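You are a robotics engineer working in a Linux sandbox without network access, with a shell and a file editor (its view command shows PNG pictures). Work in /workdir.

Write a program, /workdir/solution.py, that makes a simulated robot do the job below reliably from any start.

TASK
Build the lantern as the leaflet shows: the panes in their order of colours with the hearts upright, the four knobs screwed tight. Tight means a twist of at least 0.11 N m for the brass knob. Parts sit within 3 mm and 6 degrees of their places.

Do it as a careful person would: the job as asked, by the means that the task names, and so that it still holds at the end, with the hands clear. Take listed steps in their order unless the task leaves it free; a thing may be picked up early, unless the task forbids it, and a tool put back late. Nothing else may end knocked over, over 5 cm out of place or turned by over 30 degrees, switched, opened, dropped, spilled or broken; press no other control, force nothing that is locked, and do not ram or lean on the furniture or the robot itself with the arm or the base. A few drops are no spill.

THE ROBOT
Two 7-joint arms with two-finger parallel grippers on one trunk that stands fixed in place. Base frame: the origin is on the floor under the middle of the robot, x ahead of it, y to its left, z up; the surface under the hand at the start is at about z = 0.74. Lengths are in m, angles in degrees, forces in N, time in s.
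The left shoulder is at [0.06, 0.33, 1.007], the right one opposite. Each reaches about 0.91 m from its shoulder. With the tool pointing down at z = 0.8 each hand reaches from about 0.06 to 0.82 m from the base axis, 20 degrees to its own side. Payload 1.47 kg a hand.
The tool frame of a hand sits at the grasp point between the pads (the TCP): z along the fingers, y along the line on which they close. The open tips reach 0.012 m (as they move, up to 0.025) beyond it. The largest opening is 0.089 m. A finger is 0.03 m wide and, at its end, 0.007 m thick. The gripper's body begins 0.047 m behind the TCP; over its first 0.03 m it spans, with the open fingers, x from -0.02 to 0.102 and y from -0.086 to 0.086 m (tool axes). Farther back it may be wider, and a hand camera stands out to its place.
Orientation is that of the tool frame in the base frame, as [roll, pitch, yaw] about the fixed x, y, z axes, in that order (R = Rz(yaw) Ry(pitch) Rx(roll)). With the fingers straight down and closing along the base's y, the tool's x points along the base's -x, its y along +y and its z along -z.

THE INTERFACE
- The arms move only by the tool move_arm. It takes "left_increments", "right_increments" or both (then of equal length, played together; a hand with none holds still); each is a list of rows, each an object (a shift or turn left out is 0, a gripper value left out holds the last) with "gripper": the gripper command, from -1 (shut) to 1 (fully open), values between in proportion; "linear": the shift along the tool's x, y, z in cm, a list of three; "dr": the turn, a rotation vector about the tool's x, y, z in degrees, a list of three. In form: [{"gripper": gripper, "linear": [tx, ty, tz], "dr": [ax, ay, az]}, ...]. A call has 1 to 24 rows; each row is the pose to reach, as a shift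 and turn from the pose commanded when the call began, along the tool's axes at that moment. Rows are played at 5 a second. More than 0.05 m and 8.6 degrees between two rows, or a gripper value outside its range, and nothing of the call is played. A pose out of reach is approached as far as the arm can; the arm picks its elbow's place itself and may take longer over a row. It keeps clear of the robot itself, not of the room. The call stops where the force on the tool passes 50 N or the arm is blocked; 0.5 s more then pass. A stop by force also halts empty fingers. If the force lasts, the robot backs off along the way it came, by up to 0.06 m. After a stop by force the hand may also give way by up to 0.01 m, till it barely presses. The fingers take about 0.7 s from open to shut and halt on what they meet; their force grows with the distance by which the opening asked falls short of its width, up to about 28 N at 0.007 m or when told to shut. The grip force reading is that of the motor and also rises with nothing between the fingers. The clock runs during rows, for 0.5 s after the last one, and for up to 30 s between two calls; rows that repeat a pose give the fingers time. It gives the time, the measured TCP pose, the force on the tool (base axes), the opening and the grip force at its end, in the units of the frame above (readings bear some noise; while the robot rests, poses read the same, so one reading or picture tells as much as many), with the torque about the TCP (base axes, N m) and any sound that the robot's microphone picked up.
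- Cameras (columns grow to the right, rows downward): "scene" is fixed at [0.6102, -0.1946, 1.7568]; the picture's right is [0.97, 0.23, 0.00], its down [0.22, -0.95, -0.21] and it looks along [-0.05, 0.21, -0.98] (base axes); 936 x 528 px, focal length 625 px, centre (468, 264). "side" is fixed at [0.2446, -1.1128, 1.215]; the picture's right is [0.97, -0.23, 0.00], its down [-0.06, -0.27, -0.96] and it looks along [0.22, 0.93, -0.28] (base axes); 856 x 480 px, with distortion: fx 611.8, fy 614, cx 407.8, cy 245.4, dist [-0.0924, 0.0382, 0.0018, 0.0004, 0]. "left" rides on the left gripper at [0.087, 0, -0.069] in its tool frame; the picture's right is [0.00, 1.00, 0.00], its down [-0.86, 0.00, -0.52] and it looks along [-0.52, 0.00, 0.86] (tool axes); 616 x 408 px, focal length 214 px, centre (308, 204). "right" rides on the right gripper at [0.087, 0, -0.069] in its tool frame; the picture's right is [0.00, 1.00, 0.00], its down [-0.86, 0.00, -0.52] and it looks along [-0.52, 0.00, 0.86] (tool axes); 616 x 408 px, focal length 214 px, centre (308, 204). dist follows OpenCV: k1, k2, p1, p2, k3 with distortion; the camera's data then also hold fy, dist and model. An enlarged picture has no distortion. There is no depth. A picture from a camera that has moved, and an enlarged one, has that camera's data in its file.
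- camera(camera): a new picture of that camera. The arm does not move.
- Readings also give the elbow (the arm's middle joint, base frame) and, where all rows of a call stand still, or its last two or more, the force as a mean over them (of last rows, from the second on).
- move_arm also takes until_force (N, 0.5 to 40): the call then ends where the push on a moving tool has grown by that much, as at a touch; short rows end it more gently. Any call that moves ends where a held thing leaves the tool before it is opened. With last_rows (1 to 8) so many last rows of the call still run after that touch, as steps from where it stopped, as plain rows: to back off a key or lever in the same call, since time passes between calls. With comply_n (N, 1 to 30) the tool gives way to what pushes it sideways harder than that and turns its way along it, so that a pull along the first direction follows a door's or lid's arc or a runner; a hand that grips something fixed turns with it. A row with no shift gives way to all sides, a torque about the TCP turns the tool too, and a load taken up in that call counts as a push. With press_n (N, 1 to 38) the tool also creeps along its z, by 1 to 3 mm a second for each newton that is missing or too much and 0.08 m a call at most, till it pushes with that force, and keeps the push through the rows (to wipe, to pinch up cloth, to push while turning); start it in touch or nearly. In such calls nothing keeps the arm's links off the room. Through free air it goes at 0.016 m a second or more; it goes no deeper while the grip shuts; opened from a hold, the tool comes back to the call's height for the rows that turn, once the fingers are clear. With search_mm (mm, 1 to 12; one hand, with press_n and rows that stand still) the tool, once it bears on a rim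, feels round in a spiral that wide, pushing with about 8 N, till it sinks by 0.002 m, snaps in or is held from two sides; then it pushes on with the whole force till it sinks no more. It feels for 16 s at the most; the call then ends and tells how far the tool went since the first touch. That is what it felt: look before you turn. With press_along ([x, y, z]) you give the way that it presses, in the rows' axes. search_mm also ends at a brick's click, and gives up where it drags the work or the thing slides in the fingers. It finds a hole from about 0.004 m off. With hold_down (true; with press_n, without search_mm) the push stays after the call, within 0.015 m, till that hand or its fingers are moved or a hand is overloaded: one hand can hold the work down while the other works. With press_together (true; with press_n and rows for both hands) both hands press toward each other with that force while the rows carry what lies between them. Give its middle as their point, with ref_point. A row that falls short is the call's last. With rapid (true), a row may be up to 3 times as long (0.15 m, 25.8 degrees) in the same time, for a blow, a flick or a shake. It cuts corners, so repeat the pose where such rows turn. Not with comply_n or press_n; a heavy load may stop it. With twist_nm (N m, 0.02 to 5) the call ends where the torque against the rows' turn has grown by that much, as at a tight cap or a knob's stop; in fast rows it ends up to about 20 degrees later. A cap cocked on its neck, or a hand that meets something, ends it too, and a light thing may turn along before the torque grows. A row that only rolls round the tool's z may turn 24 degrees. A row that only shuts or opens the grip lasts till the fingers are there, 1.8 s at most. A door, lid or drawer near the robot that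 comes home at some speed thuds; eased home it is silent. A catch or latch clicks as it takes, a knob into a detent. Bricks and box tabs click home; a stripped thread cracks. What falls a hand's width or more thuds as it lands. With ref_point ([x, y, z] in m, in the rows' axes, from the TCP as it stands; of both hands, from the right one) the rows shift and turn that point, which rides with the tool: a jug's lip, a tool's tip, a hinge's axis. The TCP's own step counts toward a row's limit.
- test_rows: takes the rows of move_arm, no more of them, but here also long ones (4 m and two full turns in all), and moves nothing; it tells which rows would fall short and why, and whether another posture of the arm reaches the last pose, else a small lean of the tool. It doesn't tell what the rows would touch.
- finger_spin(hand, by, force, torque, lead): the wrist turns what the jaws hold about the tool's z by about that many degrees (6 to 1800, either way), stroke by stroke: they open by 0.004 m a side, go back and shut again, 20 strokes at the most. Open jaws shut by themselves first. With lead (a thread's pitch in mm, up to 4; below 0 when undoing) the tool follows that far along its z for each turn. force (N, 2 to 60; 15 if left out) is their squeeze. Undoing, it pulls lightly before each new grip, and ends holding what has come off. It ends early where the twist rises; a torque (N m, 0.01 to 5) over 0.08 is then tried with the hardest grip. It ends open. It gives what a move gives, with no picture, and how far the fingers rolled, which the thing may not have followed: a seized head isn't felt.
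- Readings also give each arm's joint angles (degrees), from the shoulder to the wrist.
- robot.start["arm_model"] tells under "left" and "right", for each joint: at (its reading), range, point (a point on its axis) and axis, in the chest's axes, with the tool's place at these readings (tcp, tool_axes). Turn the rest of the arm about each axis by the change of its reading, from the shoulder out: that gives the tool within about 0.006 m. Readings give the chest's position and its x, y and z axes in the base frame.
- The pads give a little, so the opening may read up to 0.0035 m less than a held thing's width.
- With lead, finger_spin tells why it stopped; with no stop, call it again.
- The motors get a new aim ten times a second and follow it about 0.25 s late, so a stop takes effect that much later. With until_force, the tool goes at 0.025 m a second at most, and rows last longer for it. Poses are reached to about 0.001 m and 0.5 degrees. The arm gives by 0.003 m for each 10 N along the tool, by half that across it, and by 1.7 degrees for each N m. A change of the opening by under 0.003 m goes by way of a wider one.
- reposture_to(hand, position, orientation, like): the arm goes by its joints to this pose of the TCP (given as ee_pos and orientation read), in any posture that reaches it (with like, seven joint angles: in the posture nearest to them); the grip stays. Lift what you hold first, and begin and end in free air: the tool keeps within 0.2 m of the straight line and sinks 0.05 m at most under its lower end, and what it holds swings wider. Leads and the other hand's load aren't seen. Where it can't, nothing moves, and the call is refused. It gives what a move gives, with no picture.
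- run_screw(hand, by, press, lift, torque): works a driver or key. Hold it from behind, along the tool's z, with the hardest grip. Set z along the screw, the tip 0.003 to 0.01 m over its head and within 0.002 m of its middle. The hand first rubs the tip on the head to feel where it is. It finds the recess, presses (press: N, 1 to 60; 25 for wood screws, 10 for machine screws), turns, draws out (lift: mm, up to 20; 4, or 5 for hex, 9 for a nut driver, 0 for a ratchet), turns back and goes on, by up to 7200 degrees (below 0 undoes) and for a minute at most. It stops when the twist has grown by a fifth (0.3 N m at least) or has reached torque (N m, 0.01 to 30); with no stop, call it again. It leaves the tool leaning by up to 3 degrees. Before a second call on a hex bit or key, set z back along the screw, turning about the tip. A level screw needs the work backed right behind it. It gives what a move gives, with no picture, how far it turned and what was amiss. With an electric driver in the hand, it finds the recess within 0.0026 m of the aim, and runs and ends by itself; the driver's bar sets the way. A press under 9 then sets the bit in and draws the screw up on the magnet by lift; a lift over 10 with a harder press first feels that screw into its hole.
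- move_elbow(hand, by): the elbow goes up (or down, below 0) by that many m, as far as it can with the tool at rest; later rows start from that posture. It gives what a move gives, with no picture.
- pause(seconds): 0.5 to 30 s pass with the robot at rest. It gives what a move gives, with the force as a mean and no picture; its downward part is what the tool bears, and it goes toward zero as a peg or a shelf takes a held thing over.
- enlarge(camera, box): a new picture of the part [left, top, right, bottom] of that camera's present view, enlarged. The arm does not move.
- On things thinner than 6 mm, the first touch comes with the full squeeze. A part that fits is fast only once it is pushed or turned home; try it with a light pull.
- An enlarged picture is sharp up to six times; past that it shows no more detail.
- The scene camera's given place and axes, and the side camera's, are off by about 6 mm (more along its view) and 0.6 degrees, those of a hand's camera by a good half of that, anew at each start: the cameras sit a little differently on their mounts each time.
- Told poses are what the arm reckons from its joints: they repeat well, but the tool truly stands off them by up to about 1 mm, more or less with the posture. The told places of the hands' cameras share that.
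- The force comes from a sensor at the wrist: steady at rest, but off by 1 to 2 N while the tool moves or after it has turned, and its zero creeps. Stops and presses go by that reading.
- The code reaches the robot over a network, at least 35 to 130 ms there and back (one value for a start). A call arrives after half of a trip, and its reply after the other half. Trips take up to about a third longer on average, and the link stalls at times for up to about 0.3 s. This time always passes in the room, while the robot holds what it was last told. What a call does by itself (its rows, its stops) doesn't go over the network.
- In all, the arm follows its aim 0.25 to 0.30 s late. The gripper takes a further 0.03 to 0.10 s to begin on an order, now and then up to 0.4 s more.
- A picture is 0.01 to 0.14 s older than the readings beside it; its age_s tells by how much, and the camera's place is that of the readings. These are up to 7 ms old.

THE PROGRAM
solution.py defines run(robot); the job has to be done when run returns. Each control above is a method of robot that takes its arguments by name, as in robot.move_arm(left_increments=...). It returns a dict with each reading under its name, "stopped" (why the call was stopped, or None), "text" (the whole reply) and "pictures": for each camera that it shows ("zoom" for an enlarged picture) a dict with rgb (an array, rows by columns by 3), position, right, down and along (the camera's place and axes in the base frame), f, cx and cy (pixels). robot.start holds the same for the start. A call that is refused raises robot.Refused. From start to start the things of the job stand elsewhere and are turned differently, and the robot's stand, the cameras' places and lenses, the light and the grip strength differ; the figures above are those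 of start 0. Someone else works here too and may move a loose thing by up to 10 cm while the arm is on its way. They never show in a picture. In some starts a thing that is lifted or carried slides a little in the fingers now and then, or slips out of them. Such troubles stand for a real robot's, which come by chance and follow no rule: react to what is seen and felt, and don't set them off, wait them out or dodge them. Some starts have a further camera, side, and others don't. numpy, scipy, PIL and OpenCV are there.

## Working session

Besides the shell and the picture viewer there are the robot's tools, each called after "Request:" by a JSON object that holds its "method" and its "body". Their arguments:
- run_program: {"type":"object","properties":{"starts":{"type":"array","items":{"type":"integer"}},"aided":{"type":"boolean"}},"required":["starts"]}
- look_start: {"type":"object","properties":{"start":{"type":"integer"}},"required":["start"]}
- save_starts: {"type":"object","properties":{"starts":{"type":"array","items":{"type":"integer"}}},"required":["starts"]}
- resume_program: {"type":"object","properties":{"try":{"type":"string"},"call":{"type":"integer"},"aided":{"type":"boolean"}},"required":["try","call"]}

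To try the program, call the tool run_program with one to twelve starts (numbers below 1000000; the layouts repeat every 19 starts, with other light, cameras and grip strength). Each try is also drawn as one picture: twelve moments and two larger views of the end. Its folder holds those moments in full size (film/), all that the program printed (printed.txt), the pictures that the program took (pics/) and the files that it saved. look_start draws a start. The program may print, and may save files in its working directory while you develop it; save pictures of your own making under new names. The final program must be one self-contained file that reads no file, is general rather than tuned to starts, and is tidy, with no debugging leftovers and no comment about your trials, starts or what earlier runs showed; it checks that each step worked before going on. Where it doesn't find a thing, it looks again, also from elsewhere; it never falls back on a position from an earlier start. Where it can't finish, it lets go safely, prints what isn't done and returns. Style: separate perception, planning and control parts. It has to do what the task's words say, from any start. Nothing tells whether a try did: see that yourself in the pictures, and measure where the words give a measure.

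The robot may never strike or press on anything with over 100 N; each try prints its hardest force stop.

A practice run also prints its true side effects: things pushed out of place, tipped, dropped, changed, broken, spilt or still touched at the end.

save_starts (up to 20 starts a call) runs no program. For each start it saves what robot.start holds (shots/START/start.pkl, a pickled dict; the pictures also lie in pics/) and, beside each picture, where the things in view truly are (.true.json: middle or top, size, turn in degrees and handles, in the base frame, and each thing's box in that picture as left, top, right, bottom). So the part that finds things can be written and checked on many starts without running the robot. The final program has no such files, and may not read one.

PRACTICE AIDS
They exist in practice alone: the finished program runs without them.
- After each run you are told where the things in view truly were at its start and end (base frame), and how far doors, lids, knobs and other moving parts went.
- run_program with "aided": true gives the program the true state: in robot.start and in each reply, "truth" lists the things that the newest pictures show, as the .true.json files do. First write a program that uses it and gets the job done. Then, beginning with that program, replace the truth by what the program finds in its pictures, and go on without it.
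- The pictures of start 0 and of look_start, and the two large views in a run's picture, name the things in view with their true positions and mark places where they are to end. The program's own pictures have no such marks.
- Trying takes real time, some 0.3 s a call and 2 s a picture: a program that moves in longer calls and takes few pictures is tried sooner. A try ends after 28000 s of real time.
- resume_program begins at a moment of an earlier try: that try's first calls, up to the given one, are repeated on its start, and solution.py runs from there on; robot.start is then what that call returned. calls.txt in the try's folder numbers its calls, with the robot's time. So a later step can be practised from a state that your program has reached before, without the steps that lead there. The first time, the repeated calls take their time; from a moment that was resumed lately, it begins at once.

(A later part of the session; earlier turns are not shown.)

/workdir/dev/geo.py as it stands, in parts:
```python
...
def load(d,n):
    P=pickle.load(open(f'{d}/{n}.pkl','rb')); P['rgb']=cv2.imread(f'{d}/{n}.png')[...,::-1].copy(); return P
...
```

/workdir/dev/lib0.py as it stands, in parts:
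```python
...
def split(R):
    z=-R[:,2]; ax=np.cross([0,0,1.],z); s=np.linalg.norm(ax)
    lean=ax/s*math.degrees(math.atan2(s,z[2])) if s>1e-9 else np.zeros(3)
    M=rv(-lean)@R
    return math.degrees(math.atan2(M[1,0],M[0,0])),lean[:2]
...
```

View /workdir/v/hearts024.png

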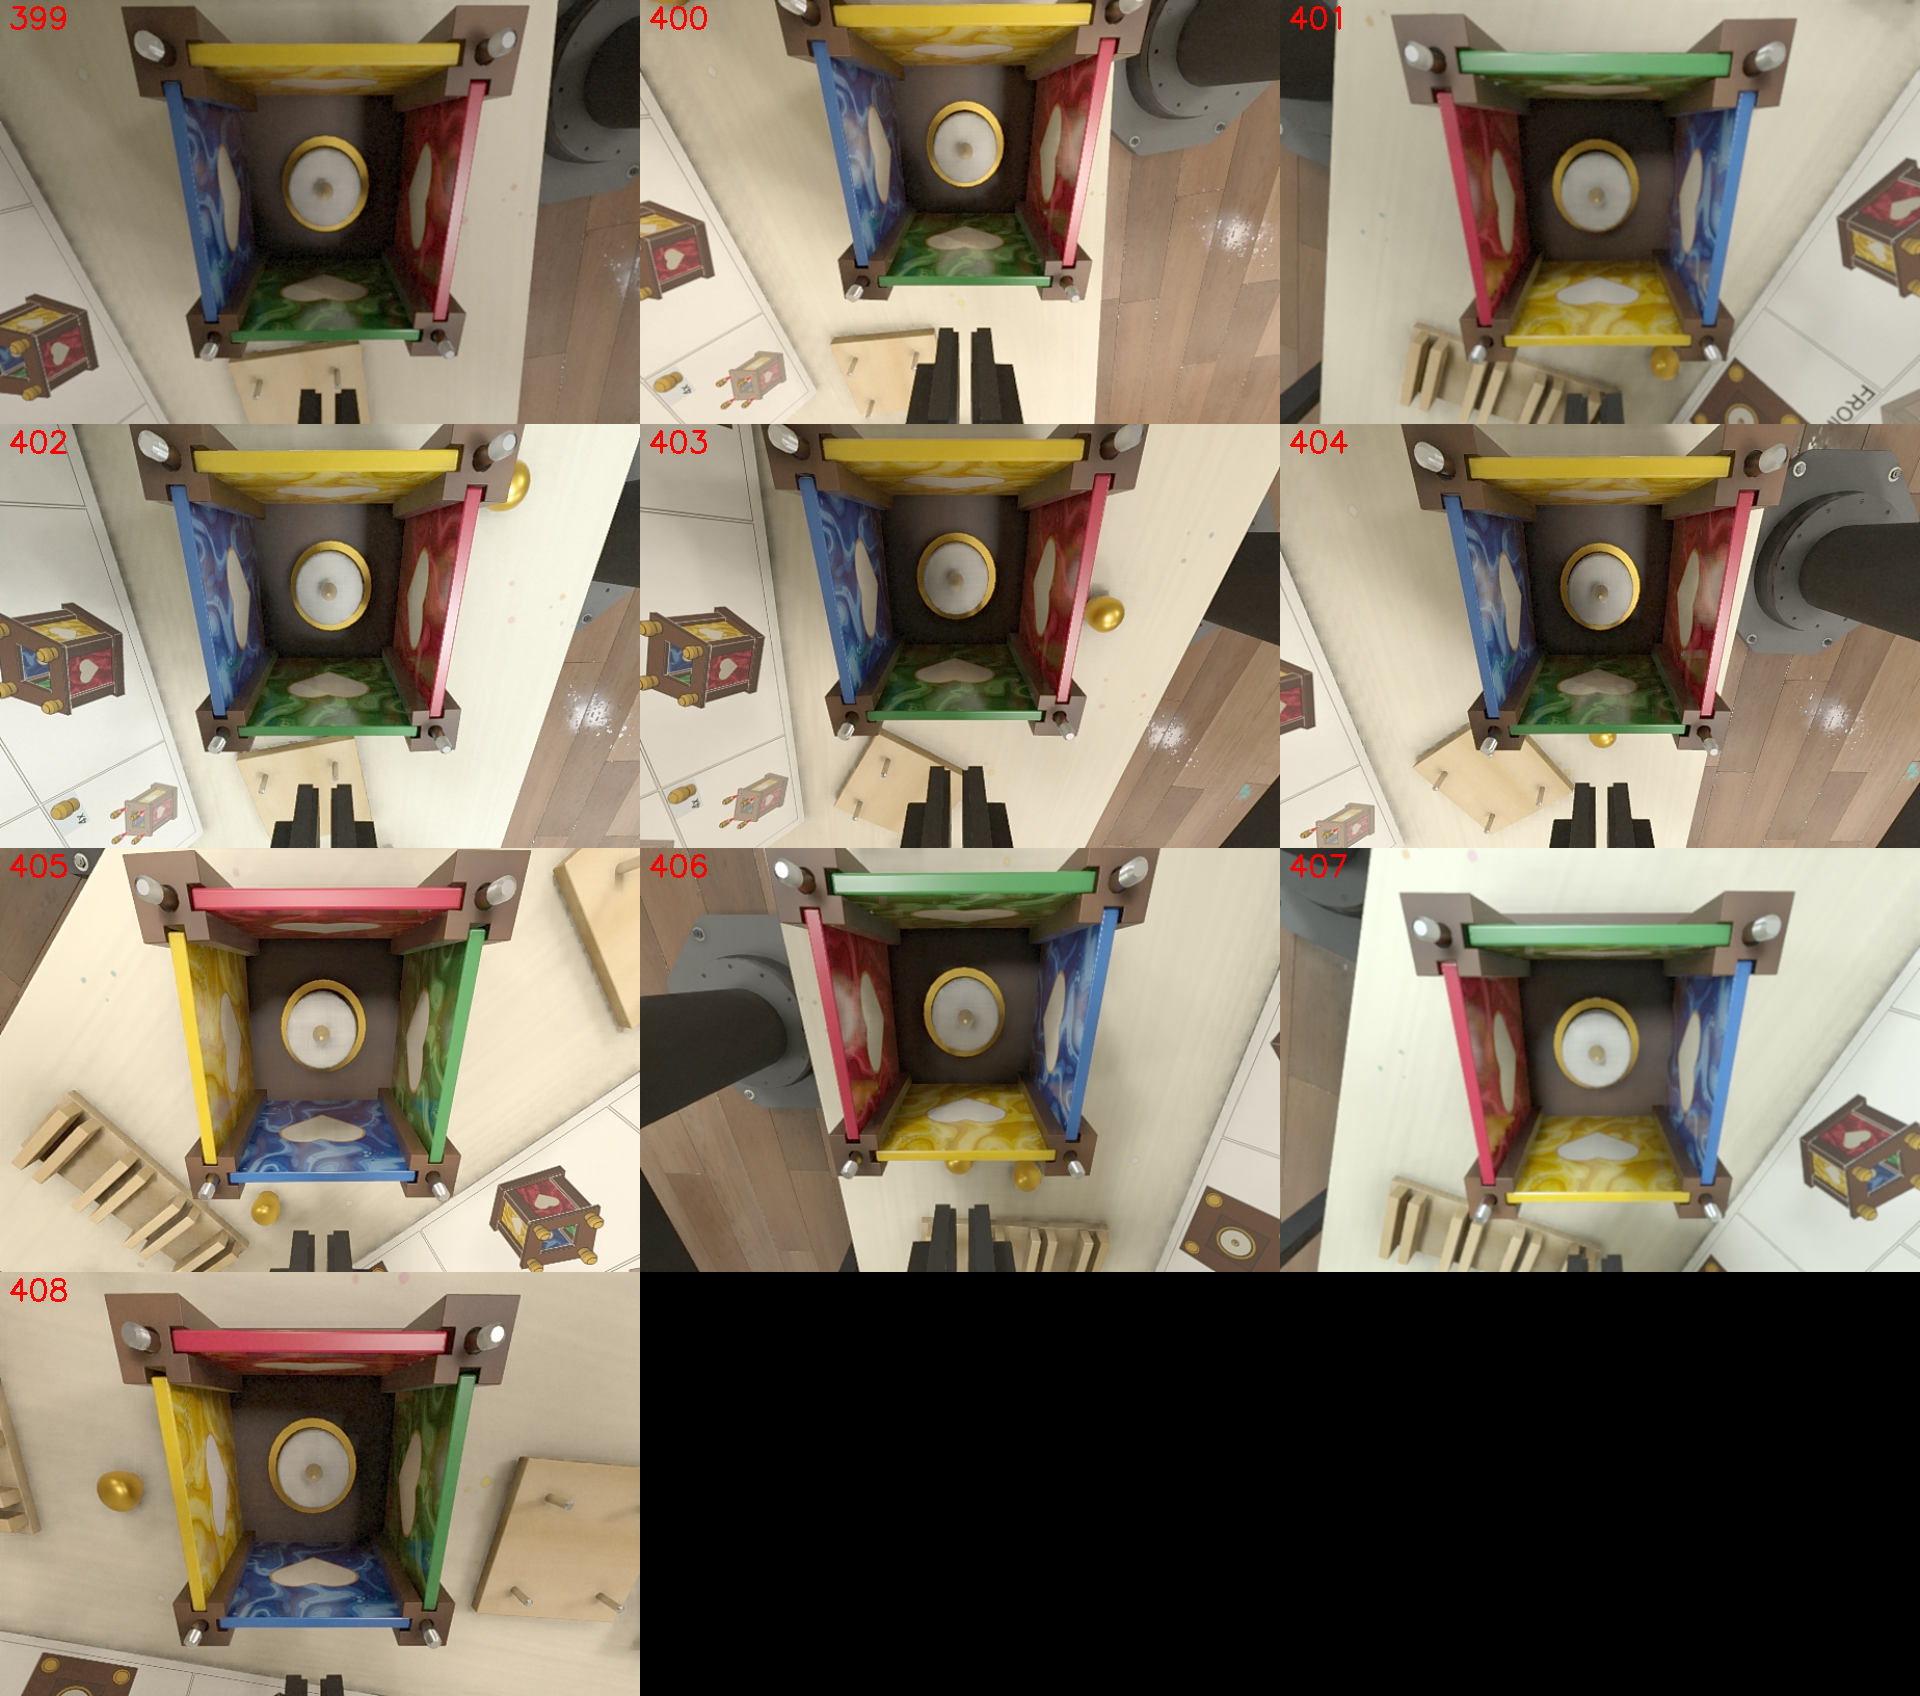

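```bash
cd /workdir; python3 - <<'E'
import glob,json,cv2,numpy as np
F=sorted(glob.glob('runs/024_start408/pics/*.json'),key=lambda f:int(f.split('/')[-1].split('_')[0]))
D=[json.load(open(f)) for f in F]
k=max(i for i,d in enumerate(D) if d['position'][2]>1.3)
out=[]
for f in F[k+1:k+17]:
    im=cv2.resize(cv2.imread(f[:-4]+'png'),(462,306)); cv2.putText(im,f.split('/')[-1][:3],(8,28),0,1,(0,0,255),2); out.append(im)
cv2.imwrite('v/k408.png',np.vstack([np.hstack(out[i:i+4]) for i in range(0,16,4)]))
E
cmp solution.py runs/024_start408/solution.py && echo "solution.py is the file that ran"
```

```text
solution.py is the file that ran
```

View /workdir/v/k408.png

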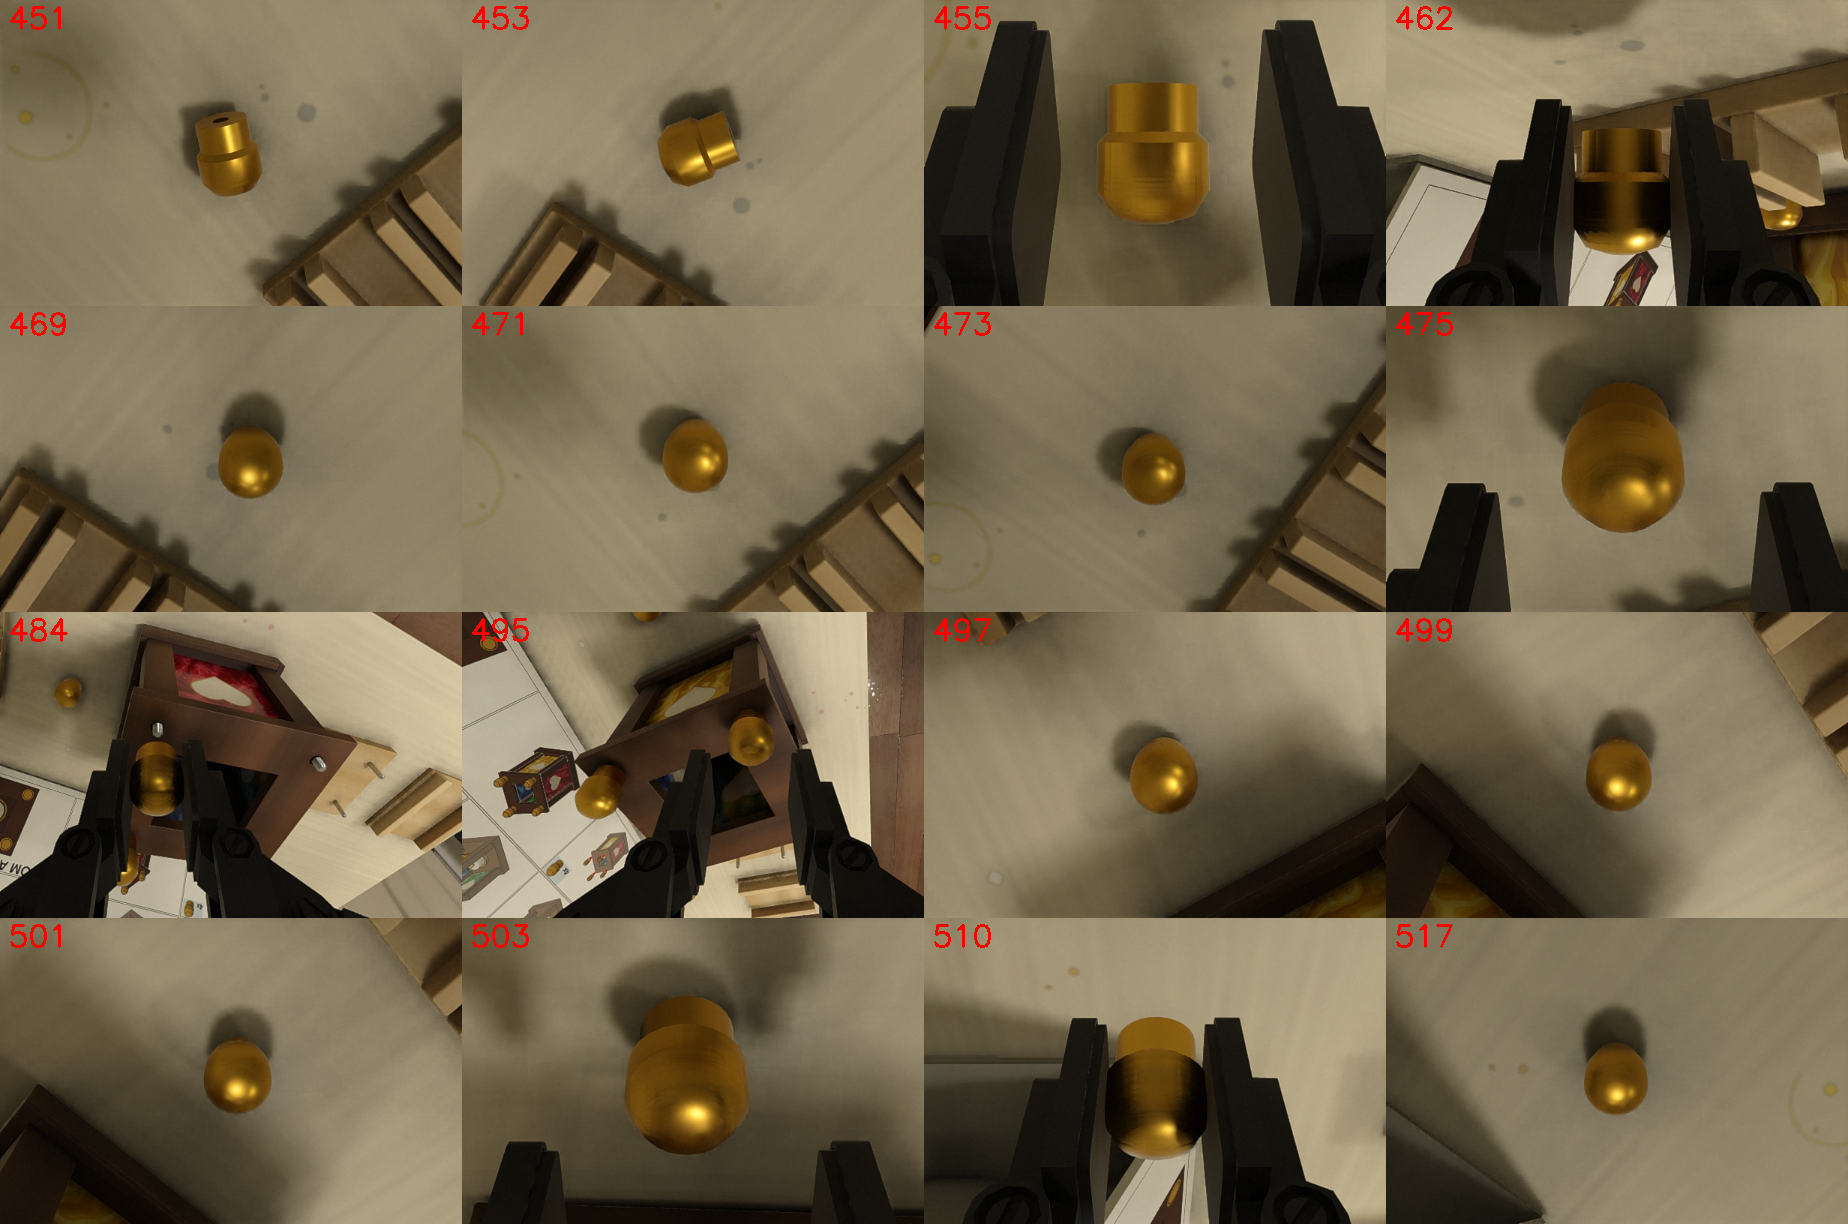

